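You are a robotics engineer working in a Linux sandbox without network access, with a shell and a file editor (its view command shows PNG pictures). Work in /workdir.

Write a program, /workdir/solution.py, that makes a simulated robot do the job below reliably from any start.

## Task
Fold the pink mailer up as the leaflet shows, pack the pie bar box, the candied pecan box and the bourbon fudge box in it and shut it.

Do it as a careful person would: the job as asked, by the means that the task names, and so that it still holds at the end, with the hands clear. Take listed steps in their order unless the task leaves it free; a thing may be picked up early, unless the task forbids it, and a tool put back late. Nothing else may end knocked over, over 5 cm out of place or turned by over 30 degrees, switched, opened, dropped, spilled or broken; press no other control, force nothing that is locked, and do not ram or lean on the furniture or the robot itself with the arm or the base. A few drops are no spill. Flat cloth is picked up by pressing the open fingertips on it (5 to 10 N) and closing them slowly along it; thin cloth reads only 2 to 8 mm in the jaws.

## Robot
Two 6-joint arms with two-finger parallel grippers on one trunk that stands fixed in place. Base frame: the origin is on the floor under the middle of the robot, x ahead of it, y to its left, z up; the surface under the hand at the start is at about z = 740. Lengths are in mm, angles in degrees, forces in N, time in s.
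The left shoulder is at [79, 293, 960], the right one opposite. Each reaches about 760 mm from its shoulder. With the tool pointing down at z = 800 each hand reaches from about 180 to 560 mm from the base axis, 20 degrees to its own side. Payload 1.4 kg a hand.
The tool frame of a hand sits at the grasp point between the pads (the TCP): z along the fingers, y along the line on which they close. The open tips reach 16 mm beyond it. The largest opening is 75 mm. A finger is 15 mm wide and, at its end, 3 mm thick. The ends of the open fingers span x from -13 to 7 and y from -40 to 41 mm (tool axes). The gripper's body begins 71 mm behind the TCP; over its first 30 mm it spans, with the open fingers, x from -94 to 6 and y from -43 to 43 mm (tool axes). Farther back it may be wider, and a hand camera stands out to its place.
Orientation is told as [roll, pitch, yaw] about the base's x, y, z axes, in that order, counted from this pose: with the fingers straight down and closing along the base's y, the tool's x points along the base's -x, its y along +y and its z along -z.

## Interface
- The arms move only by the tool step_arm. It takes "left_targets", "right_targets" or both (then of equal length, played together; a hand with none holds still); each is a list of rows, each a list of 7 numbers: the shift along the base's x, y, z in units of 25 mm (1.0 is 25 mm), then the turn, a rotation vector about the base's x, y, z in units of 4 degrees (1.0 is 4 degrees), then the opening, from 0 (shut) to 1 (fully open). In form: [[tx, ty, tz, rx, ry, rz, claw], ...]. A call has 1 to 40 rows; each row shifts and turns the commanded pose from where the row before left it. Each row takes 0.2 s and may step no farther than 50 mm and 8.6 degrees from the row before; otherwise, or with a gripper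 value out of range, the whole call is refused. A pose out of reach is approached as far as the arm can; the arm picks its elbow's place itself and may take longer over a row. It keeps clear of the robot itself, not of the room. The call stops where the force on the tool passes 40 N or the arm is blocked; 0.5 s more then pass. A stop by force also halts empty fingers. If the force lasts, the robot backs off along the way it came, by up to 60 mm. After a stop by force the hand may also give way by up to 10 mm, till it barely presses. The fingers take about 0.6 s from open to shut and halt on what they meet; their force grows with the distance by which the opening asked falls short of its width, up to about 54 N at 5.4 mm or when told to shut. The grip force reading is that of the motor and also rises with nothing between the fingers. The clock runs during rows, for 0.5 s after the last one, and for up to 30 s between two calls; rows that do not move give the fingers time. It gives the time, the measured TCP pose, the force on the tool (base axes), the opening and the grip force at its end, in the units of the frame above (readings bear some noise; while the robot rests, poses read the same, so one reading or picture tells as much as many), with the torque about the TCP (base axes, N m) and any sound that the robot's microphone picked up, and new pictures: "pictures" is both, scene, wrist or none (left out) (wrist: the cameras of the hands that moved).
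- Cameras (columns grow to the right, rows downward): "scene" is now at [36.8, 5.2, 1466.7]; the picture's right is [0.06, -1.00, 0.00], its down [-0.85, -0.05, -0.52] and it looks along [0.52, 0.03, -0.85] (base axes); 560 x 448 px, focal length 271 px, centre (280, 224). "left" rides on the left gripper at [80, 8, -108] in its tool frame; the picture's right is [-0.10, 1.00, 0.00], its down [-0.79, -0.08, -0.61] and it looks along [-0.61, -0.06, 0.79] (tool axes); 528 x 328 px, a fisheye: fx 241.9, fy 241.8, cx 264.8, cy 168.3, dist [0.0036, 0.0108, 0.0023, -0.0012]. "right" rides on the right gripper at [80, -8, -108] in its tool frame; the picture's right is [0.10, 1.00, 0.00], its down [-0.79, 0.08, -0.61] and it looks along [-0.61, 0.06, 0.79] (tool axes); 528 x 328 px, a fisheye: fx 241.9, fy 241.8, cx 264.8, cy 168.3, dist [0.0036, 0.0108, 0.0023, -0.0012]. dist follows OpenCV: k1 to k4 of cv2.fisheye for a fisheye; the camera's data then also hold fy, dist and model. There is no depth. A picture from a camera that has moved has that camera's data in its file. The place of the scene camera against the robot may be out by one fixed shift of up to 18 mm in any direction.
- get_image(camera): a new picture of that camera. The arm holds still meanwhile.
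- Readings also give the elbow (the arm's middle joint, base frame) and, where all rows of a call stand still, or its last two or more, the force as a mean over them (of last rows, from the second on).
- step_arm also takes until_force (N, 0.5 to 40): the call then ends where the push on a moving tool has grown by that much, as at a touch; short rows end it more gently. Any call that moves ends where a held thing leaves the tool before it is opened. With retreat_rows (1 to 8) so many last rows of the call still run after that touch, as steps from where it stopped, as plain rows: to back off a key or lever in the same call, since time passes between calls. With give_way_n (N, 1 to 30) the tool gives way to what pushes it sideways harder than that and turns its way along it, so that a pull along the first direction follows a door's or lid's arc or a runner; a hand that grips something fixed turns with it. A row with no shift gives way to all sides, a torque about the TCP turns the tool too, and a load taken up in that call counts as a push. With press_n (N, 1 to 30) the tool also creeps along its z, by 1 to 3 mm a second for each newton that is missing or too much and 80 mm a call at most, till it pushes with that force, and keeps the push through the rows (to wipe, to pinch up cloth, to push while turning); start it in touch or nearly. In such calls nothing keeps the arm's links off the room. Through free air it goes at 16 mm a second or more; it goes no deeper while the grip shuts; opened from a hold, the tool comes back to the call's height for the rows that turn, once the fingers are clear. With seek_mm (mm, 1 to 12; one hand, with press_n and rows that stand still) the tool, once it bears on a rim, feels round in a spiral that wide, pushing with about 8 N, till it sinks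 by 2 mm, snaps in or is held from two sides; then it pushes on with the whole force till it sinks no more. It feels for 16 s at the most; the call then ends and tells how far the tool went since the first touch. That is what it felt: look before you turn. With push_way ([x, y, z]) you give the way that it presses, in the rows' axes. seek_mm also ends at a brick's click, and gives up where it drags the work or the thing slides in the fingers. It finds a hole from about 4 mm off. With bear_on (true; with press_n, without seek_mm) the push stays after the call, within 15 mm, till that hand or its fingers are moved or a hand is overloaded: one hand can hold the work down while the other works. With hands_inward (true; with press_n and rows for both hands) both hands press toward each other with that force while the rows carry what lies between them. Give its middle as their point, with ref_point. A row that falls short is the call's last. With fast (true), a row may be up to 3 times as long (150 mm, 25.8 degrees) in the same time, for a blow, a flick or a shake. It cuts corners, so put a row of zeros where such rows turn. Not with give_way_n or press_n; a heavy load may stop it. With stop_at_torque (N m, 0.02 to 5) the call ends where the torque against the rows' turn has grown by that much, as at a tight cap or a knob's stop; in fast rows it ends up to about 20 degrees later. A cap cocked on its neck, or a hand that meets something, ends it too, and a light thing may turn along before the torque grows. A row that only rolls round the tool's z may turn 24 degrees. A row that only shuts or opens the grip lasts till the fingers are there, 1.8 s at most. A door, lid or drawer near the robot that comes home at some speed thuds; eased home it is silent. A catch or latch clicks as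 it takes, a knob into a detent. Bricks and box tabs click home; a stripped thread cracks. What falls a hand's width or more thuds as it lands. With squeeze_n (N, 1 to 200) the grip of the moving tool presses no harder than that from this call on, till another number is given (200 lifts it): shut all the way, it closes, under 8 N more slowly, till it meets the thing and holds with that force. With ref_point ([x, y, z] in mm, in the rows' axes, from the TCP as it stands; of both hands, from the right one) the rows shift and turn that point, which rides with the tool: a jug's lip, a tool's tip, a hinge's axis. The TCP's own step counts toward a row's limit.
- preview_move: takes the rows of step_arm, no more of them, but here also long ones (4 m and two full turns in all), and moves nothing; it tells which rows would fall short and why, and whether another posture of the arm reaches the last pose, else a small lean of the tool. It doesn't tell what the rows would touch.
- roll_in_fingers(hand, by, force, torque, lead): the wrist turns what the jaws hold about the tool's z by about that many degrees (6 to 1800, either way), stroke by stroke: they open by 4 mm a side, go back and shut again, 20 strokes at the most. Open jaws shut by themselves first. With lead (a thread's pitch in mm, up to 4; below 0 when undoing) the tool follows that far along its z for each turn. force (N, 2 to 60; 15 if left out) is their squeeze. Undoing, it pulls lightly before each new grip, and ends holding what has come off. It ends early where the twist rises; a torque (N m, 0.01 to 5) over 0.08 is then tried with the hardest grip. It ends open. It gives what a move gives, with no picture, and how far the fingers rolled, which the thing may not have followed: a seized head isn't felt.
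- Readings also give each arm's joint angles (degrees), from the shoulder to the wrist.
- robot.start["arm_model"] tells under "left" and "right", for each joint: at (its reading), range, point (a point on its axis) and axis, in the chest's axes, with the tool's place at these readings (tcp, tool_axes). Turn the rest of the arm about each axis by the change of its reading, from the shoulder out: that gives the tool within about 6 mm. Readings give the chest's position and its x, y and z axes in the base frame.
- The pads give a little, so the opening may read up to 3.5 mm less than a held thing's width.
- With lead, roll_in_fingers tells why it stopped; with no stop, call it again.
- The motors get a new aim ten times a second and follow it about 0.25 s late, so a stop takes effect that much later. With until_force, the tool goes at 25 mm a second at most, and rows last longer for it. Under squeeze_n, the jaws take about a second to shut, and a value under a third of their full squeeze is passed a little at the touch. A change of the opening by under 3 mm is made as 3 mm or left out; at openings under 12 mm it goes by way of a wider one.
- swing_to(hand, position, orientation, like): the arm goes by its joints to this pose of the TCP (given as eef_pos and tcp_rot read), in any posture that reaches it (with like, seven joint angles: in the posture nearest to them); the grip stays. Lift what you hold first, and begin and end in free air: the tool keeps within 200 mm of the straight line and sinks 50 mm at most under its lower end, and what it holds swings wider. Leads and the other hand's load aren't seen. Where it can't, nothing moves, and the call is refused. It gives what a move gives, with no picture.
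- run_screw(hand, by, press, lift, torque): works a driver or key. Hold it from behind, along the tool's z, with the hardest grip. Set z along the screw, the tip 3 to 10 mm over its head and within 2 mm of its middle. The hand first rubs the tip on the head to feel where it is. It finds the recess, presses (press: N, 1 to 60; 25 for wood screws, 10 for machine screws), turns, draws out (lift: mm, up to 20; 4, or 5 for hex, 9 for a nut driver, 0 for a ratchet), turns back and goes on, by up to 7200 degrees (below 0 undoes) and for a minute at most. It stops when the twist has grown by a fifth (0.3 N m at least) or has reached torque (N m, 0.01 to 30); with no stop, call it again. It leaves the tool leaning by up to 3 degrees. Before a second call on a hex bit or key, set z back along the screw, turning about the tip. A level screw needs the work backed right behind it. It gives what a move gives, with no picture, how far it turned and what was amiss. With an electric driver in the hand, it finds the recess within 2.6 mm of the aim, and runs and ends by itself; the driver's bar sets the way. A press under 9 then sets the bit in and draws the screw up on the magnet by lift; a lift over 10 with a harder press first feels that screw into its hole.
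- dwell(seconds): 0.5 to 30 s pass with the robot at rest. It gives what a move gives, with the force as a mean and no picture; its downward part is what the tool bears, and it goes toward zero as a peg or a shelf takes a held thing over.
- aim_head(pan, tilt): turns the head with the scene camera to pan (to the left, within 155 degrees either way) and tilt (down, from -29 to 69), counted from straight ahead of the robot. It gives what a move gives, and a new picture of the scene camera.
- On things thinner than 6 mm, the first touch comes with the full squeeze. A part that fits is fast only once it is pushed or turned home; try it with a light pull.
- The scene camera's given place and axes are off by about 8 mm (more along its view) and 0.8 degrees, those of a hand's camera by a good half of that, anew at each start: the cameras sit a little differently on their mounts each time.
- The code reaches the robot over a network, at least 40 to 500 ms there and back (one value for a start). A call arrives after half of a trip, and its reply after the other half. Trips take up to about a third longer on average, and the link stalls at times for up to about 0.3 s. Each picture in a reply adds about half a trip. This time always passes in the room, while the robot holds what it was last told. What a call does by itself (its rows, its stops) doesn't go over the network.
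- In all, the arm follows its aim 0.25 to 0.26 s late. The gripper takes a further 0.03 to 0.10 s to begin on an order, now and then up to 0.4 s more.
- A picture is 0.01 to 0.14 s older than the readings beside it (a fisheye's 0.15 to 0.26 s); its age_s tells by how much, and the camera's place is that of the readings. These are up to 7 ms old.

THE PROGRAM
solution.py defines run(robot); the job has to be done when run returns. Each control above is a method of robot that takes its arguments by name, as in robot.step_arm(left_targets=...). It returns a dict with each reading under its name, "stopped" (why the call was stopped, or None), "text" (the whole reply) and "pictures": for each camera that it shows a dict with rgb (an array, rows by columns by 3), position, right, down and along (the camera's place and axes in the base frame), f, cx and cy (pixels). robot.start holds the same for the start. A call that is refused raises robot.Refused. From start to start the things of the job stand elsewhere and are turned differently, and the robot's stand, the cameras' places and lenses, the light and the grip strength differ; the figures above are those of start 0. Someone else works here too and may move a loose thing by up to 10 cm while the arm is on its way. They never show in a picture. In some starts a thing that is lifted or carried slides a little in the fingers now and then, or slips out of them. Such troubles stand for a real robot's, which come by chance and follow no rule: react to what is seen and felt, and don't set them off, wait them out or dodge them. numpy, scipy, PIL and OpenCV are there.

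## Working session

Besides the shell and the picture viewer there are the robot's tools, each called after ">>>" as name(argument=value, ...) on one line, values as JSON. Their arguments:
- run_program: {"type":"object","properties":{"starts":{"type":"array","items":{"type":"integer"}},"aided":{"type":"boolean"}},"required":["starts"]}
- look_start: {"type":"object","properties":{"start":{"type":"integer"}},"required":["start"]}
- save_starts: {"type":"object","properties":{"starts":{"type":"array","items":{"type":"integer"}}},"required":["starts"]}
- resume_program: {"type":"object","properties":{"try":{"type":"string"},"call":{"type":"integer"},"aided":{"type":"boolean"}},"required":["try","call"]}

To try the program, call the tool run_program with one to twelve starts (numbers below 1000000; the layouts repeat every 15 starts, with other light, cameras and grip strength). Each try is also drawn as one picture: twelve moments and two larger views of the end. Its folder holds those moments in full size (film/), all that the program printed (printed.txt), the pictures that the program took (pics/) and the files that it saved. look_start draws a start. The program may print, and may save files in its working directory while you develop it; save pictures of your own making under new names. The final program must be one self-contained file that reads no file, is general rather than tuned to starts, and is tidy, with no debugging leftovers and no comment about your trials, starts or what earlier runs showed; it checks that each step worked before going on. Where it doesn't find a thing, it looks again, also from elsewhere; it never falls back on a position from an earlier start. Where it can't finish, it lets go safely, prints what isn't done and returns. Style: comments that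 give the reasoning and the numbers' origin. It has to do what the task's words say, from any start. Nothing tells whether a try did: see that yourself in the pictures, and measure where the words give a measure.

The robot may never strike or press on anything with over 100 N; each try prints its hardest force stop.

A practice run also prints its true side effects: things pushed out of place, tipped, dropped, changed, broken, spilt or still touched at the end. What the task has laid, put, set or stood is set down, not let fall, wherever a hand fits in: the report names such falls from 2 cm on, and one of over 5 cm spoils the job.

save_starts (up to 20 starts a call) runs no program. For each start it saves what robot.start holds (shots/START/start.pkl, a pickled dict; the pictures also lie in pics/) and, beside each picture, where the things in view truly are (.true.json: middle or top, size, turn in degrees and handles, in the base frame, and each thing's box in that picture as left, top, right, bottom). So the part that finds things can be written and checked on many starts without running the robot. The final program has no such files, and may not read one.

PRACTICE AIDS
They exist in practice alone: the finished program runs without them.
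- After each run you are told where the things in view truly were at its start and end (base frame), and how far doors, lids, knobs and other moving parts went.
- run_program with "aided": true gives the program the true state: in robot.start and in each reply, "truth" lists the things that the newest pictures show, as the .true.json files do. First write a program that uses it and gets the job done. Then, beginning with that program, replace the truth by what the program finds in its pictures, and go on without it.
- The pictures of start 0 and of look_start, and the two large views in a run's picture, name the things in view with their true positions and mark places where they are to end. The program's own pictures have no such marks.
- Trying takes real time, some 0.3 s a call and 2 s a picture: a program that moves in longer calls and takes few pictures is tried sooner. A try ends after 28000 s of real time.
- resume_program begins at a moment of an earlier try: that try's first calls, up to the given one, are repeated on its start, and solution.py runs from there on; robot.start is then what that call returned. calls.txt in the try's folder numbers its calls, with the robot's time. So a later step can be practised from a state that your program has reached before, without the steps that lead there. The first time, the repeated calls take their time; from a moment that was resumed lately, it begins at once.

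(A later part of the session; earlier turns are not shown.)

```bash
cd /workdir && cat src/p5.py
```

```text
# -------------------------------------------------------------------------------------- folding
# The creases are far stiffer than the card is heavy, so one hand holds the mailer down while the other folds.
# A crease springs back to about 0.55 * (farthest angle - 8 degrees), so each is bent well past its goal.


class Arc:
    """The swing of a flap about a hinge point, from direction out (0 degrees) toward direction up (90)."""

    def __init__(self, hinge, out, up=UP):
        self.hinge, self.out, self.up = V(*hinge), V(*out), V(*up)

    def along(self, t):
        return self.out * cos(t) + self.up * sin(t)

    def onward(self, t):
        return self.up * cos(t) - self.out * sin(t)

    def at(self, t, r, behind=0):
        return self.hinge + r * self.along(t) - behind * self.onward(t)


def hold(bot, s, x, y, R, force, pull=0):
    """Presses a shut hand on the card at (x, y). It touches first: loaded in the air, it would swerve."""
    z = CARD + 6 * abs(R[2, 0])         # a corner of the 12 mm wide tip touches first
    via(bot, s, bot.way((x, y, 25), R))
    via(bot, s, bot.way((x, y, z), R, F=-2 * UP), step=10, hold=1)
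    x, y, _ = bot.box.from_base(bot.tip(s))
    via(bot, s, bot.way((x, y, z), R, F=(pull, 0, -force)), step=8)
    bot.grip_point = bot.tip(s)


def follow(bot, s):
    """The holding hand yields sideways, and the mailer goes with it."""
    bot.box.state[:2] += (bot.tip(s) - bot.grip_point)[:2]
    bot.grip_point = bot.tip(s)


def lifted(bot, s, *heights):
    return [bot.here(s).but(z * UP) for z in heights]


def hold_floor(bot, s, x=6, tilt=20):
    """Holds the mailer by its floor, leaning so as to clear the front wall, the lid and the other hand."""
    R = lean(s, tilt, 32)
    via(bot, s, bot.way((-45, s * 110, 150), R), bot.way((-35, s * (tilt + 15), 110), R), bot.way((-10, s * tilt, 60), R), step=35)
    hold(bot, s, x, s * tilt, R, 17)


def leave_floor(bot, s, tilt=20):
    R = lean(s, tilt, 32)
    via(bot, s, *lifted(bot, s, 3), bot.way((-10, s * tilt, 60), R), bot.way((-38, s * (tilt + 15), 120), R),
        bot.way((-45, s * 150, 160), R))


def tuck_gap(box):
    """Height of the tuck flap's edge over the table."""
    return box.on('tuck', 308, 0, -CARD / 2)[2]


def prise_lid(bot):
    """No finger gets under the flat blank. So one is pushed against the tuck flap's edge and lifts it by
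    friction until the lid's crease keeps a few degrees."""
    R = yawed(-10) @ lean(-1, 9, 10)
    hold_R = lean(1, 25, 8)
    bot.go({1: bot.way((100, -10, 50), hold_R), -1: bot.way((320, 0, 40), R, 44, -1)}, step=35, turn=8)
    hold(bot, 1, 102, -10, hold_R, 17, pull=-3)
    push = 9

    def way(p, F=(0, 0, 0)):
        return bot.way(p, R, 44, -1, F)

    via(bot, -1, way((319, 0, 15)))
    via(bot, -1, way((319, 0, 0), (0, 0, -7)), step=6, hold=1)
    via(bot, -1, way((304, 0, 0), (-5, 0, -8)), way((303, 0, 0), (-push, 0, -11)), step=5, hold=1)
    x = bot.box.from_base(bot.tip(-1, -1))[0]
    if x < 290:
        raise Failed('the fingertip did not catch the edge')
    arc = Arc((np.clip(x, 298, 308) - 181, 0, 0), (1, 0, 0))
    for step, angles in ((5, (0, 5, 10)), (8, (17, 24, 31))):
        via(bot, -1, *[way(arc.at(t, 181), -push * arc.along(t) + 1.7 * min(1, t / 8) * arc.onward(t)) for t in angles],
            step=step)
    via(bot, -1, way(arc.at(31, 186) + 5 * UP), way(arc.at(31, 210) + 5 * UP), step=12)
    via(bot, 1, *lifted(bot, 1, 3, 50))
    bot.box['lid'] = 4
    return 'lid',


def crease_tuck(bot):
    """Gets a finger under the tuck flap and creases it: raised, it is the ramp that lets a finger under the lid."""
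    arc = Arc((251, 0, 1), (1, 0, 0))
    z = np.clip(tuck_gap(bot.box) - 4, 6, 9)

    def way(t, load=1):
        R = lean(-1, np.interp(t, [30, 112], [52, 40]), 8)
        return bot.way(arc.at(t, 42, 2), R, 44, -1, load * (6 * arc.onward(t) - np.interp(t, [100, 120], [0, 2]) * arc.along(t)))

    R, hold_R = lean(-1, 52, 8), lean(1, 25, 8)
    bot.go({1: bot.way((100, -10, 50), hold_R), -1: bot.way((335, 0, 40), R, 44, -1)}, step=35, turn=8)
    hold(bot, 1, 102, -10, hold_R, 10)
    via(bot, -1, bot.way((325, 0, z), R, 44, -1), bot.way((295, 0, z), R, 44, -1), step=12)
    via(bot, 1, *lifted(bot, 1, 3, 25))
    hold(bot, 1, 200, 0, lean(1, 48, 10), 16)
    via(bot, -1, *[way(t) for t in np.linspace(15, 112, 7)], step=12, hold=1)
    via(bot, -1, way(95, 0), way(75, 0), bot.way((300, 0, 45), R, 44, -1), bot.way((330, 0, 90), R, 44, -1), step=15)
    via(bot, 1, *lifted(bot, 1, 3, 50))
    bot.box['tuck'] = 57
    return 'tuck', 'lid'


def under_lid(t):
    """Tool axes for the right finger under the lid while that stands at t degrees."""
    return (yawed(np.interp(t, [90, 130], [-18, 0]))
            @ lean(-1, np.interp(t, [5, 30, 80, 150], [52, 72, 62, 22]), np.interp(t, [90, 150], [0, 12])))


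def crease_front(bot):
    """Holds the front wall down and lifts all the rest by the lid, so that the wall rests raised afterwards."""
    arc, hold_R = Arc((-64, -15, 1), (1, 0, 0)), lean(1, 25, 8)
    bot.go({1: bot.way((-86, -10, 40), hold_R), -1: bot.way((320, -15, 60), under_lid(0))}, step=35, turn=8)
    hold(bot, 1, -86, -10, hold_R, 15)
    via(bot, -1, *[bot.way((x, -15, z), under_lid(0)) for x, z in ((290, 20), (275, 8), (245, 8))])
    via(bot, -1, *[bot.way(arc.at(t, r), under_lid(t), F=arc.onward(t)) for t, r in
                   ((2, 303), (5, 294), (10, 290), (20, 288), (30, 280), (40, 265), (50, 250), (58, 240))], step=12, hold=1)
    via(bot, -1, *[bot.way(arc.at(t, r), under_lid(t)) for t, r in ((45, 262), (30, 285), (15, 300), (8, 320))],
        bot.way((310, -15, 50), under_lid(0)), bot.way((330, -15, 100), under_lid(0)), step=30)
    via(bot, 1, *lifted(bot, 1, 3, 50))
    bot.box = bot.box.but(front=16, lid=8)
    return 'front', 'back', 'lid'


def raise_walls(bot):
    """Folds the front wall over onto the floor and, while the left finger stays on it as the holder, the back
    wall likewise. Bent to 160 degrees they spring back to about upright."""
    front, back = Arc((-64, 25, 1), (-1, 0, 0)), Arc((64, 0, 1), (1, 0, 0))

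    def left(t, load=1.):
        R = lean(1, np.interp(t, [30, 118, 150], [52, 38, 42]), 10)
        F = 5 * front.onward(t) - np.interp(t, [100, 120, 150], [0, 2, 1]) * front.along(t)
        return bot.way(front.at(t, 47, np.interp(t, [110, 140], [2, 4])), R, np.interp(t, [112, 140], [44, 0]), 1, load * F)

    def right(t, load=1.):
        r = np.interp(t, [58, 82, 112], [165, 88, 50])      # the finger slides from the lid down to the wall
        F = 300 / r * back.onward(t) - np.interp(t, [105, 125, 150], [0, 1.5, 1]) * back.along(t)
        return bot.way(back.at(t, r, 4), under_lid(t), F=load * F)

    R, hold_R = lean(1, 52, 10), lean(-1, 42, 12)
    bot.go({1: bot.way((-150, 25, 50), R, 44, 1), -1: [bot.way((170, -15, 140), hold_R), bot.way((60, -15, 70), hold_R)]}, step=35)
    hold(bot, -1, 10, -5, hold_R, 16)
    via(bot, 1, bot.way((-142, 25, 8), R, 44, 1), bot.way((-116, 25, 8), R, 44, 1), step=12)
    via(bot, 1, *[left(t) for t in (20, 35, 50, 66, 81, 97, 112, 126, 140, 152)], step=10, hold=1)
    via(bot, 1, left(162, 3.6), step=6, hold=2)
    via(bot, 1, left(155, 2.6), step=6)
    follow(bot, -1)
    via(bot, -1, *lifted(bot, -1, 3), bot.way((60, 0, 70), hold_R),
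        *[bot.way((x, 0, z), under_lid(0)) for x, z in ((290, 110), (320, 60))], hold=2)
    bot.resync(-1)
    via(bot, -1, *[bot.way((x, 0, z), under_lid(0)) for x, z in ((290, 20), (275, 8), (245, 8))])
    via(bot, -1, *[right(t) for t in (4, 12, 24, 36, 47, 58, 64, 70, 76, 82)], step=14, hold=1)
    via(bot, -1, *[right(t) for t in (92, 102, 112, 120, 132, 142, 152)], step=12, hold=1)
    R = lean(1, 42, 10)
    via(bot, 1, *[left(t, 0).but(w=0) for t in (145, 125, 105, 85)], bot.way((-120, 5, 60), R), bot.way((-220, 5, 100), R), step=15)
    via(bot, -1, right(163, 3), step=6, hold=25)
    via(bot, -1, *[right(t, 0) for t in (145, 125, 110, 95, 79)], right(79, 0).but(bot.box.axes @ V(70, 0, 10)), step=15)
    bot.box = bot.box.but(front=92, back=90, lid=0, tuck=48)
    for side in HAND.values():
        bot.box[side + ' front ear'], bot.box[side + ' back ear'] = -33, -22       # the floor bent them back
    return 'front', 'back', 'lid', 'tuck'


def fold_ear(bot, s, end):
    """Sweeps the ear on side s of the front (end = -1) or back wall (1) to about 155 degrees.

    If its wall tips inward the ear digs into the side flap. So the finger pushes low, and the holding hand
    leans on the front wall, which is the softer one, and keeps it at 80 degrees."""
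    wall = 'front' if end < 0 else 'back'
    name = f'{HAND[s]} {wall} ear'
    w, start = 82 if end < 0 else min(90, bot.box[wall] + 6), min(bot.box[name], 0)
    arc = Arc((end * (64 + 13 * cos(w)), s * 100, 3 + 13 * sin(w)), (0, s, 0), (-end * sin(w), 0, cos(w)))

    def R(t):
        return yawed(s * (15 if end < 0 else np.interp(t, [0, 70, 150], [12, 22, 40]))) @ lean(s, 54)

    def way(t, load=2):
        p = arc.at(t, 44, np.interp(t, [0, 60, 120], [9, 5, 7])) + np.interp(t, [100, 150], [0, 5]) * UP
        return bot.way(p, R(t), F=load * arc.onward(t))

    hold_floor(bot, -s, -26 if end < 0 else 6)
    entry = [(-115, 190, 140), (-115, 178, 40)] if end < 0 else [(20, 215, 120), (30, 192, 30), (98, 180, 18)]
    via(bot, s, *[bot.way((x, s * y, z), R(0)) for x, y, z in entry], bot.way(arc.at(start, 44) + (end * 32, 0, 0), R(0)))
    via(bot, s, *[way(t) for t in (start, 20, 40, 60, 80, 100, 120, 140, 158 + 5 * end)], step=12, hold=3)
    via(bot, s, *[way(t, 0) for t in (140, 120, 100, 80)], bot.way((end * 20, s * 150, 30), R(80)),
        bot.way((0, s * 200, 110), R(0)), step=18)
    leave_floor(bot, -s)
    bot.box = bot.box.but(**{name: 85, wall: 80})
    return name, wall


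def crease_side(bot, s):
    """Rolls the mailer by its front wall onto side s, so that the table bends the side flap up at its root."""
    box = bot.box
    grip, hinge = front_grip(box, s * 55, -s * 90, 0), box.to_base((0, s * 103, 0))

    def way(a):
        Q = box.axes @ rv(-s * a, 0, 0) @ box.axes.T
        return Way(hinge + Q @ (grip.p - hinge) + min(a, 30) / 2 * UP, Q @ grip.R)

    seize(bot, s, grip, 200)
    via(bot, s, *[way(a) for a in (15, 30, 45, 60)], step=15, turn=5, hold=2)
    via(bot, s, *[way(a) for a in (45, 30, 15, 0)], step=15, turn=5, hold=1)
    let_go(bot, s)
    box[HAND[s] + ' outer'] = 20
    return HAND[s] + ' outer',


def hold_front(bot, s):
    """Holds the mailer down by its front wall and keeps that upright, so that its end stops the side wall at
    90 degrees. The side wall would pass a leaning wall and lever the ears inward. The hand leans far out, or its
    wrist would push the tuck flap, and with it the back wall, away."""
    def way(angle, down=0):
        return front_grip(bot.box.but(front=angle), s * 50, -s * 90, -s * 48, 44).but(F=-down * UP)

    seize(bot, s, way(bot.box['front']), 200)
    via(bot, s, way(91, 3), way(91, 13), step=6, turn=3, hold=1)


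def leave_front(bot, s):
    via(bot, s, *lifted(bot, s, 2))
    let_go(bot, s)


def right_back_wall(bot, s):
    """Draws the back ear down to the floor, which brings its wall upright. Folding the ears has left the wall
    leaning, and the ear then stands so high that the inner wall cannot roll over it."""
    R, ear = square(s, 0, 46), HAND[s] + ' back ear'
    start = bot.way(bot.box.on(ear, 108, s * 134, 0), R, 34)
    end = bot.way(bot.box.but(back=90).on(ear, 100, s * 134, 0), R, F=-5 * UP)
    clear = start.but(-90 * start.R[:, 2])
    via(bot, s, clear, start, step=20)
    via(bot, s, start.but(w=0), hold=4, squeeze_n=10)
    via(bot, s, end, step=5, hold=8)
    here = bot.here(s).but(w=34)
    via(bot, s, here, here, clear, squeeze_n=200)


def roll_side(bot, s):
    """Stands the side wall up and rolls its inner wall over the ears until both tabs click into the floor.

    The lower finger keeps the outer wall upright while the upper one folds the inner wall over; then both
    pinch the double wall lightly and slide down it."""
    arc, side = Arc((-6, s * 103, 1), (0, s, 0)), HAND[s]

    def R(tilt):
        return square(s, tilt, np.interp(tilt, [16, 31], [35, 32]))

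    def outside(tilt, w, z, push, lift=0):
        return bot.way((-4, s * 105, z), R(tilt), w, s, (0, -s * push, lift))

    def astride(w, z, down=0):
        return bot.way((-4, s * 99, z), R(0), w, F=-down * UP)

    def set_side(outer, top, inner):
        angles = {'outer': outer, 'top': top, 'inner': inner, 'front ear': 90, 'back ear': 90}
        bot.box = bot.box.but(front=89, back=87, **{f'{side} {name}': a for name, a in angles.items()})

    hold_front(bot, -s)
    if bot.box['back'] < 86:
        right_back_wall(bot, s)
    clicks = bot.clicks
    via(bot, s, bot.way((-15, s * 275, 120), R(30)), bot.way((-6, s * 262, 15), R(55)), bot.way((-6, s * 215, 15), R(55)))
    via(bot, s, *[bot.way(arc.at(t, 100, 2), R(55), w, -s, 1.5 * arc.onward(t))
                  for t, w in ((12, 0), (30, 0), (50, 20), (70, 62), (88, 64))], step=12, hold=1)
    set_side(55, 38, 72)        # as the wall would spring back
    via(bot, s, outside(55, 64, 46, 6), step=8, hold=1)
    via(bot, s, outside(48, 62, 40, 7), outside(42, 57, 34, 7), outside(31, 50, 30, 6), step=6, turn=3, hold=1)
    via(bot, s, outside(24, 50, 26, 5), outside(16, 46, 19, 5, -2), outside(8, 42, 13, 5, -4), step=6, turn=3)
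    for squeeze in (13, 17, 13, 21):
        if bot.width(s) > 10.5:
            # The tabs scrape over the floor for the last 20 degrees. Friction locks the wall against any push but
            # one at its very foot.
            via(bot, s, outside(2, 36, 9, 4, -4), step=6, turn=3, hold=1)
            via(bot, s, outside(0, 24, 9, 3), outside(0, 12, 11, 2, 1), astride(0, 13), step=4, hold=3, squeeze_n=200)
        via(bot, s, astride(17, 15), astride(17, 33), step=8)
        via(bot, s, astride(0, 33), hold=3, squeeze_n=200)
        if bot.width(s) < 10.5:
            via(bot, s, astride(0, 28, 9), astride(0, 20, 13), step=4, hold=2, squeeze_n=squeeze)
        if bot.clicks - clicks >= 2:
            break
    if bot.clicks > clicks:
        bot.latched.add(s)
        set_side(90, 83, 97)
    here = bot.here(s).but(w=36)
    via(bot, s, here, here, bot.way((-45, s * 99, 100), R(0), 36), bot.way((-50, s * 190, 150), R(15)), step=15, squeeze_n=200)
    leave_front(bot, -s)
    return side + ' outer',


def open_lid(bot):
    """Bends the lid back so that it rests about 25 degrees beyond upright and leaves room for the hands."""
    R = lean(1, 12, 42)
    hold_front(bot, -1)
    via(bot, 1, bot.way((-50, 150, 130), R), bot.way((-10, 45, 105), R))
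    via(bot, 1, *[bot.way((x, 42, z), R) for x, z in ((50, 105), (100, 122), (145, 108))], step=15, hold=8)
    via(bot, 1, bot.way((90, 42, 125), R), bot.way((-15, 45, 125), R), bot.way((-50, 150, 140), R))
    leave_front(bot, -1)
    bot.box['lid'] = -24
    return 'lid', 'tuck'


def fold_wing(bot, s):
    """Folds a lid wing flat onto the lid between the jaws; it springs back to a little over 90 degrees.

    The lid's crease is softer than the wing's, and the lid gives way until its tuck flap leans on the holding hand.
    To ease that, the finger is rolled at first so that it bears low on the wing."""
    name, box = HAND[s] + ' wing', bot.box.but(lid=7)
    behind = -28 + min(0, bot.box['lid'] - 7)

    def way(y, ahead, w, push=(0, 0), yaw=0):
        R = yawed(s * yaw) @ rv(0, 12 + 1.5 * yaw, 0) @ lean(s, 66, 0, 90)
        return bot.way(box.on('lid', 189 - yaw / 2, s * y, ahead), R, w, 1 if R[0, 1] < 0 else -1, (-push[0], -s * push[1], 0))

    clear = bot.way((20, s * 200, 150), lean(s, 45, 15, 45))
    hold_floor(bot, -s, -5, 8)
    via(bot, s, clear, way(185, -25, 0, yaw=20), way(165, behind, 0, yaw=20), way(132, behind, 0, yaw=20))
    via(bot, s, way(132, -8, 0, (2, 0), 20), way(130, 7, 6, (3, 1), 18), way(124, 22, 24, (3, 1.5), 12),
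        way(113, 32, 50, (1.5, 2), 5), way(100, 34, 64, (0, 2)), way(82, 33, 64, (0, 2)), step=12, hold=1)
    via(bot, s, way(80, 35, 38, (0, 2)), way(70, 27, 30, (0, 2)), way(66, 15, 18, (0, 1)), way(65, 2, 0), step=12, hold=16)
    via(bot, s, way(66, 20, 30), way(80, 33, 60), way(105, 33, 64), way(160, 33, 64), clear, step=14)
    leave_floor(bot, -s, 8)
    bot.box[name] = 95
    return name, 'lid'


# ------------------------------------------------------------------------- packing and shutting
# The goods lie side by side, lengthwise from front to back. The jaws cannot come near the side walls, so the
# first two are laid near the middle and spread apart; the third goes between them. The wings come down at
# Y = 86 to 92, which leaves a gap of about 62 mm.


def middle_gap(bot):
    """Middle and width of the free strip between two packed goods."""
    low, high = sorted((good_corners(pose)[:, 1] for pose in bot.packed.values()), key=np.mean)
    return (low.max() + high.min()) / 2, high.min() - low.max()


def pack(bot, name):
    locate_goods(bot, [other for other in GOODS if other not in bot.packed])
    if name not in bot.goods:
        raise Failed(f'the {name} box is not to be seen')
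    held = pick(bot, name, (30, 24, 34))        # with these leans the hand fits between front wall and lid
    if held is None:
        return park(bot, name)
    s, fwd = held
    bot.brought.add(name)
    if len(bot.packed) == 2:
        y = middle_gap(bot)[0]
    else:
        y = 32 * (-np.sign(sum(pose[1] for pose in bot.packed.values())) or s)

    def way(x, y, z, w=0):
        return grip_way(s, V(*bot.box.to_base((x, y, 0))[:2], bot.box.pose[2]), fwd, TABLE + CARD + z).but(w=w)

    # The good stays low as long as it can, lest it slip, and passes ahead of the wing.
    path = [way(20, s * 195, 35), way(-8, s * 165, 78), way(-15, y, 78), way(3, y, 72)]
    try:
        convey(bot, s, *path, way(3, y, 30), step=20)
        if not lower(bot, s, way(3, y, 0)):
            raise Failed('the good came down on something')
    except Failed:
        if holds_good(bot, s):
            convey(bot, s, bot.here(s).but((path[-1].p[2] - bot.tip(s)[2]) * UP), path[1], step=20)
            lay_aside(bot, name, s, fwd)
        raise
    bot.packed[name] = V(3, y, 0)
    here = bot.here(s).but(w=53)
    via(bot, s, here, here, here, here.but(25 * UP), way(-5, y, 80, 53), way(-45, y, 115, 53), way(-45, s * 200, 140, 53),
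        step=15, squeeze_n=200)


def spread(bot):
    """Opens the jaws between the first two goods and so pushes them toward the sides."""
    y, R = middle_gap(bot)[0], lean(1, 0, 20)

    def way(y, z, w=0):
        return bot.way((0, y, z), R, w)

    via(bot, 1, bot.way((-55, 200, 150), R), bot.way((-55, y, 125), R), way(y, 85), way(y, 35))
    via(bot, 1, way(y, 9), way(y / 2, 9, 16), way(0, 9, 32), way(0, 9, 46), step=8, hold=2)
    via(bot, 1, way(0, 9, 38), way(0, 85, 38), bot.way((-55, 0, 125), R), bot.way((-55, 200, 150), R))


def shut(bot):
    """Shuts the lid with the left jaws astride the tuck flap's crease while the right hand backs the mailer.

    The front finger curls the tuck flap to 115 degrees, where it meets the wings and clears the front wall; the
    other finger bears on the lid. Then the jaws turn with the lid until the flap is behind the front wall. They
    stay narrow: if the flap's edge came to bear on the finger's face, the lid would jam."""
    def straddle(lid, tuck, r=44, push=2, onward=0):
        box, tilt = bot.box.but(lid=lid, tuck=tuck), np.interp(lid, [-27, 20, 45, 70], [34, 26, 22, 36])
        p, (Rs, _) = box.on('tuck', 251 + r, 20, -2.5), box.but((0, 0, 0)).frames()
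        shutting, curling = (Rs[NAMES.index(name), :, 2] for name in ('lid', 'tuck'))
        w = (box.on('lid', 200, 20, -4) - p) @ shutting / (V(cos(tilt), 0, sin(tilt)) @ shutting)
        return bot.way(p, square(1, tilt, 25), np.clip(w, 40, 75), 1, push * curling + onward * shutting)

    def press(lid, tilt, w, force):
        return bot.way(bot.box.but(lid=lid).on('lid', 205, 20, -2.5), square(1, tilt, 25), w, -1, -force * UP)

    R = lean(-1, 58, 15)
    via(bot, -1, bot.way((220, 20, 150), R), bot.way((135, 20, 48), R), bot.way((80, 20, 38), R))
    via(bot, -1, bot.way((64, 20, 38), R), step=6, hold=1)
    lid, tuck = bot.box['lid'], bot.box['tuck']
    first = straddle(lid, tuck, push=0)
    wide = first.but(w=min(75, first.w + 16))
    via(bot, 1, *[wide.but(bot.box.axes @ V(x, 0, z)) for x, z in ((-125, 35), (-5, 35), (5, 0))])
    curl = [straddle(a, max(t, tuck)) for a, t in ((-10, 50), (0, 60), (12, 75), (20, 88)) if a > lid]
    via(bot, 1, straddle(lid, tuck), *curl, straddle(max(lid, 28), 104), step=10, hold=1)
    via(bot, 1, straddle(40, 114, 41, 2.5, 1), straddle(50, 116, 39, 2.5, 2), step=8, hold=2, pictures='both')
    seen = bot.box.but(lid=45, tuck=116)
    scan_creases(list(bot.views().values()), seen, ['lid'])
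    followed = seen['lid'] > 37         # a wing that lands on its side wall stops the lid at about 30 degrees
    if followed:
        via(bot, 1, straddle(60, 116, 37, 2.5, 3), straddle(69, 116, 36, 2.5, 3), step=8, turn=3, hold=1)
        via(bot, 1, press(72, 22, 46, 3), press(76, 6, 58, 4), step=6, turn=3, hold=1)
        via(bot, 1, press(83, -5, 60, 5), press(90, -10, 60, 10), step=5, turn=3, hold=30)
    else:
        via(bot, 1, straddle(28, 104), straddle(12, 80), straddle(0, 65).but(w=75), step=12)
    top = max(TABLE + 235 - bot.tip(1)[2], 30)
    bot.go({1: lifted(bot, 1, 4, top), -1: [bot.way((x, 20, z), R) for x, z in ((90, 40), (160, 110))]}, step=12)
    bot.box = bot.box.but(lid=90, tuck=90) if followed else bot.box.but(lid=12, tuck=62)
    return 'lid', 'tuck'
```

```bash
cd /workdir && cat src/p6.py src/dbg.py; cat mk; cat eq; cat trs
```

```text
# ------------------------------------------------------------------------------------- the job


def next_step(bot):
    """The first thing that the measured state still lacks: (function, its arguments, pose that it needs)."""
    box = bot.box
    flat_sides = [s for s, side in HAND.items() if box[side + ' outer'] < 35]       # a raised one hides its ears
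    if len(flat_sides) == 2 and min(box['front'], box['back']) < 45:
        if box['tuck'] < 30:
            return (prise_lid if tuck_gap(box) < 8 else crease_tuck), (), ACROSS
        return (crease_front if box['front'] < 9 else raise_walls), (), ACROSS
    for s in flat_sides:
        for end, wall in ((-1, 'front'), (1, 'back')):
            if box[f'{HAND[s]} {wall} ear'] < 55:
                return fold_ear, (s, end), AHEAD
    for s in (-1, 1):
        outer = box[HAND[s] + ' outer']
        if outer < (75 if s in bot.latched else 85):        # unlatched, a side wall springs back to about 55 degrees
            return (crease_side if outer < 10 else roll_side), (s,), AHEAD
    if len(bot.packed) < len(GOODS):
        for s, side in HAND.items():
            if box[side + ' wing'] < 80 and not bot.packed:
                return fold_wing, (s,), NEAR + (0, 0, s * 4)
        if box['lid'] > -13:
            return open_lid, (), NEAR
        if len(bot.packed) == 2 and middle_gap(bot)[1] < 52:
            return spread, (), NEAR
        return pack, (next(name for name in GOODS if name not in bot.packed),), NEAR
    if box['lid'] < 84:
        return shut, (), SHUT
    return None


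def work(bot):
    while (step := next_step(bot)) is not None:
        action, arguments, pose = step
        box = bot.box
        tolerance = (20, 6)
        if np.linalg.norm(box.pose[:2] - pose[:2]) > tolerance[0] or abs(wrap(box.pose[2] - pose[2])) > tolerance[1]:
            key, most = ('move for', action.__name__, *arguments), 8
            action, arguments = (drag if box['front'] < 45 else carry), (pose,)
        else:
            key, most = (action.__name__, *arguments), 4
        bot.tries[key] = bot.tries.get(key, 0) + 1
        if bot.tries[key] > most:
            raise Failed(f'{key} did not work')
        bot.station = pose[2]
        try:
            changed = action(bot, *arguments) or ()
        except Failed:
            withdraw(bot)
            changed = NAMES[1:]
        survey(bot, *changed)


def run(robot):
    bot = Bot(robot)
    try:
        for attempts_left in (2, 1, 0):
            try:
                calibrate(bot)
                break
            except Failed:
                if not attempts_left:
                    raise
        clear_table(bot)
        survey(bot)
        work(bot)
    except Failed as reason:
        withdraw(bot)
        print('Not finished:', reason)

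# ================================================================ development harness (not in the final file)
import pickle, sys, time, traceback, base64
LOG = []; OUT = []; G = dict(n=0, truth={}, gauge=np.zeros(3), t0=time.time())
TN = {'lid': 'lid', 'tuck flap': 'tuck', 'front wall': 'front', 'back wall': 'back'}
for _sd in ('left', 'right'):
    for _a, _b in (('inner wall', 'inner'), ('wall top', 'top'), ('outer wall', 'outer'), ('lid wing', 'wing'), ('back ear', 'back ear'), ('front ear', 'front ear')): TN[_sd + ' ' + _a] = _sd + ' ' + _b
def short(n): w = n.split(); return n[:2] if len(w) == 1 else w[0][0].upper() + (w[1][:2] if len(w) == 2 else w[1][0] + 'e')
def say(*a, loud=False):
    OUT.append(' '.join(map(str, a)))
    if loud: print(OUT[-1])
def true_box(T=None):
    b = Box(); b.tilt = 0
    for t in (T or G['truth']).values():
        if t['name'] == 'pink mailer': b.state[:3] = V(*t['centre'][:2], wrap(t['yaw'] + 90)); b.tilt = t['tilt']
        if 'now' in t and t['name'][12:] in TN: b[TN[t['name'][12:]]] = t['now']
    return b
def fmt(v): return ','.join(f'{x:.0f}' for x in v)
def state_line(b, names=None): return f"M[{fmt(b.pose)}]" + (f"t{b.tilt}" if getattr(b, 'tilt', 0) else '') + ' ' + ' '.join(f'{short(n)}{b[n]:.0f}' for n in NAMES[1:] if abs(b[n]) > 2 and (names is None or n in names))
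def caller():
    f = sys._getframe(1); o = []
    while f:
        if f.f_code.co_name not in ('go', 'via', '_via', '<listcomp>', 'call', 'caller', 'convey', 'look_from', 'work', 'run', '<lambda>', 'wrapped') and f.f_code.co_name in globals(): o.append(f'{f.f_code.co_name}:{f.f_lineno}')
        f = f.f_back
    return o[0] if o else ''
class Spy:
    def __init__(s, robot): s.r = robot; s.start = robot.start; s.Refused = robot.Refused; s.bot = None
    def __getattr__(s, name):
        def call(**kw):
            who = caller(); extra = name == 'step_arm' and 'pictures' not in kw and FILM and who.split(':')[0] in FILM and all(r[-1][:6] == [0] * 6 for k, r in kw.items() if k.endswith('targets'))
            if extra: kw['pictures'] = FILM_CAMS
            if type(s.r).__name__ == 'Fake': s.r.tag = who
            r = getattr(s.r, name)(**kw); G['n'] += 1
            if type(s.r).__name__ == 'Fake': return r
            seen = [t['name'][12:] for t in r.get('truth', [])] if r.get('pictures') else []
            if seen: G['truth'].update({t['name']: t for t in r['truth']})
            d = dict(r); d.update(n=G['n'], tag=who, T=dict(G['truth'])); d['pictures'] = {k: {**p, 'rgb': cv2.imencode('.jpg' if extra else '.png', np.ascontiguousarray(p['rgb'][..., ::-1]))[1].ravel()} for k, p in (r.get('pictures') or {}).items()}; LOG.append(d)
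            b = s.bot; old = b.reply; b.reply = r; o = f"{G['n']} {who}"; tb = true_box(); ref = tb.but(tb.pose + G['gauge']) if seen else b.box
            for k in HAND:
                if HAND[k] + '_targets' in kw or r['stopped']: o += f" {HAND[k][0]}[{fmt(ref.from_base(b.tip(k)))}]F[{fmt(b.force(k) @ ref.axes)}]w{b.width(k):.0f}"
            b.reply = old
            if seen: o += ' ' + state_line(tb, [TN.get(n) for n in seen])
            note = [l[:120] for l in r['text'].split('\n') if ' hand' in l or 'sound' in l or 'heard' in l or 'click' in l]
            say(o, *note)
            if r['stopped'] and 'held' not in r['stopped'] or 'out of reach' in r['text']: say('  !', G['n'], who, note[0][:100] if note else '', loud=True)
            return r
        return call
def snapshot(bot): return pickle.dumps({**{k: v for k, v in bot.__dict__.items() if k not in ('robot', 'reply', 'arm', 'target', 'box')}, 'offsets': {s: bot.arm[s].offsets for s in HAND}, 'state': bot.box.state, 'gauge': G['gauge'], 'n': G['n']})
def restore(bot, blob):
    d = pickle.loads(blob); bot.box = Box(); bot.box.state = d.pop('state'); G['gauge'] = d.pop('gauge'); G['n'] = d.pop('n')
    for s, o in d.pop('offsets').items(): bot.arm[s].offsets = o
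    bot.__dict__.update(d); bot.packed = dict(bot.packed); bot.latched = bot.latched if isinstance(bot.latched, set) else {s for s, n in bot.latched.items() if n}; bot.target = {s: post(s) for s in HAND}
_survey = survey
def survey(bot, *creases):
    before = bot.box.state.copy(); t = time.time(); _survey(bot, *creases); last = [r for r in LOG if r.get('pictures') or r is LOG[0]][-1]; last.update(before=before, creases=creases)
    tb = true_box()
    if G['truth']:
        if not G['gauge'].any(): G['gauge'] = V(*(bot.box.pose - tb.pose)[:2], wrap(bot.box.pose[2] - tb.pose[2]))
        e = bot.box.state - tb.state; e[:3] -= G['gauge']; e[2] = wrap(e[2])
        seen = [TN.get(t['name'][12:]) for t in last.get('truth', [])]
        bad = {n: e[2 + k] for k, n in enumerate(NAMES) if k and n in seen and abs(e[2 + k]) > 6}
        say(f"== {G['n']} {G.get('step', '')} {state_line(tb)} | m{bot.matched:.2f} e[{fmt(e[:3])}]", *[f'{short(n)}{v:+.0f}' for n, v in bad.items()])
        if CHEAT:
            if abs(e[:3]).max() > 6: bot.box.state[:3] -= e[:3]
            for n, v in bad.items():
                if abs(v) > 10: bot.box[n] = tb[n]
    else: say(f"== {G['n']} {G.get('step', '')} {state_line(bot.box)} | m{bot.matched:.2f}")
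    if bot.packed or 'pack' in G.get('step', ''):
        ref = tb.but(tb.pose + G['gauge']); o = f"{G['n']}   packed"
        for n in GOODS:
            t = G['truth'].get(n + ' box')
            if t: o += f" {n[:3]} T[{fmt(tb.from_base(V(*t['centre'])))},{wrap(2 * (t['yaw'] + 90 - tb.pose[2])) / 2:.0f}]t{t['tilt']}"
            if n in bot.packed: o += f"[{fmt(bot.packed[n])}]"
        say(o)
    LOG[-1]['snap'] = snapshot(bot); G['step'] = ''
    if STOP and STOP(bot): raise SystemExit
def _wrap(f):
    def wrapped(bot, *a):
        G['step'] = f.__name__ + (str([x for x in a if not isinstance(x, np.ndarray)]) if a else ''); G.setdefault('path', []).append(G['step'].replace('[]', '').replace(' ', ''))
        try: return f(bot, *a)
        except Failed as e: G['step'] += ' FAILED'; say('  FAILED', G['n'], G['step'], str(e)[:70], loud=True); raise
    wrapped.__name__ = f.__name__; return wrapped
for _n in 'calibrate park drag carry prise_lid crease_tuck crease_front raise_walls fold_ear crease_side roll_side open_lid fold_wing pack spread shut press_lid reopen'.split():
    if _n in globals(): globals()[_n] = _wrap(globals()[_n])
_locate = locate_goods
def locate_goods(bot, names):
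    _locate(bot, names); o = f"-- {G['n']} goods"
    for n in names:
        t = G['truth'].get(n + ' box'); p = bot.goods.get(n)
        o += f" {n[:3]} " + ('NONE' if p is None else f'[{fmt(p)}]') + (f"e[{fmt([*(p[:2] - t['centre'][:2]), wrap(2 * (p[2] - t['yaw'] - 90)) / 2])}]" if t and p is not None else '')
    say(o); LOG[-1]['snap0'] = snapshot(bot)
_run, _Bot = run, Bot
def Bot(robot): robot.bot = _Bot(robot); return robot.bot
def run(robot):
    spy = Spy(robot)
    try:
        if RESUME:
            bot = Bot(spy); restore(bot, base64.b64decode(RESUME))
            try: survey(bot, *NAMES[1:]); work(bot)
            except Failed as e: print('Not finished:', e)
        else: _run(spy)
    except SystemExit: pass
    except Exception: print(traceback.format_exc()[-900:])
    finally:
        if type(robot).__name__ != 'Fake':
            pickle.dump(LOG, open('log.pkl', 'wb')); open('trace.txt', 'w').write('\n'.join(OUT) + '\n')
CHEAT = True; FILM = (); FILM_CAMS = 'scene'; RESUME = None; STOP = None
_scan = scan_creases
def scan_creases(views, box, names):
    _scan(views, box, names)
    if sys._getframe(1).f_code.co_name != 'survey': say(G['n'], 'scan', state_line(box, names))
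SPLIT = ()
_via = via
def via(bot, s, *ways, **o):
    if sys._getframe(1).f_code.co_name in SPLIT and 'hold' in o: return all([_via(bot, s, w, **o) for w in ways])
    return _via(bot, s, *ways, **o)
#!/bin/bash
# mk [CONFIG LINE] ; builds solution.py with the harness.  mk final -> without
cd /workdir
if [ "$1" = final ]; then cat src/p[1-6].py > solution.py; exit; fi
cat src/p[1-6].py src/dbg.py > solution.py; echo "$1" >> solution.py
if [ -n "$2" ]; then python3 - $2 $3 >> solution.py <<'P'
import sys,pickle,base64,glob
L=pickle.load(open(glob.glob('runs/'+sys.argv[1].replace('/','_start'))[0]+'/log.pkl','rb'))
print('RESUME =',base64.b64encode([r for r in L if r['n']==int(sys.argv[2])][0]['snap']))
P
fi
python3 -m py_compile solution.py
#!/bin/bash
# eq RUN/START [from] : survey lines, only the changed panels
python3 - "$@" <<'P'
import sys,re
a=int(sys.argv[2]) if len(sys.argv)>2 else 0; b=int(sys.argv[3]) if len(sys.argv)>3 else 9999; old={}
for l in open('/workdir/runs/'+sys.argv[1].replace('/','_start')+'/trace.txt'):
    if not l.startswith('=='): continue
    m=re.match(r'== (\d+) (.*?) ?(M\[.*?\](?:t\d+)?) (.*)\| (.*)',l); cur={k:int(v) for k,v in re.findall(r'([A-Za-z]+)(-?\d+)',m[4])}
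    ch=' '.join(f'{k}{cur.get(k,0)}' for k in {**old,**cur} if abs(cur.get(k,0)-old.get(k,0))>2); old={k:(cur.get(k,0) if abs(cur.get(k,0)-old.get(k,0))>2 else old.get(k,0)) for k in {**old,**cur}}
    if a<=int(m[1])<=b: print(m[1],m[2].replace('[]','').replace(' ','')[:20],m[3][1:],ch,'|',re.sub(r'e\[-?[0-2],-?[0-2],-?[0-1]\]','',m[5])[2:])
P
#!/bin/bash
# compact trace: trs RUN/START a b PATTERN [DROP regex of panels]
./tr $1 $2 $3 400 | grep -E "${4:-.}" | sed -E "s/ (${5:-zzz})-?[0-9]+//g; s/stopped in row/STOP/; s/\((left|right) hand\)//; s/the held thing left the tool.*/held/; s/the force on the tool/F/" | cut -c1-${6:-150}
```

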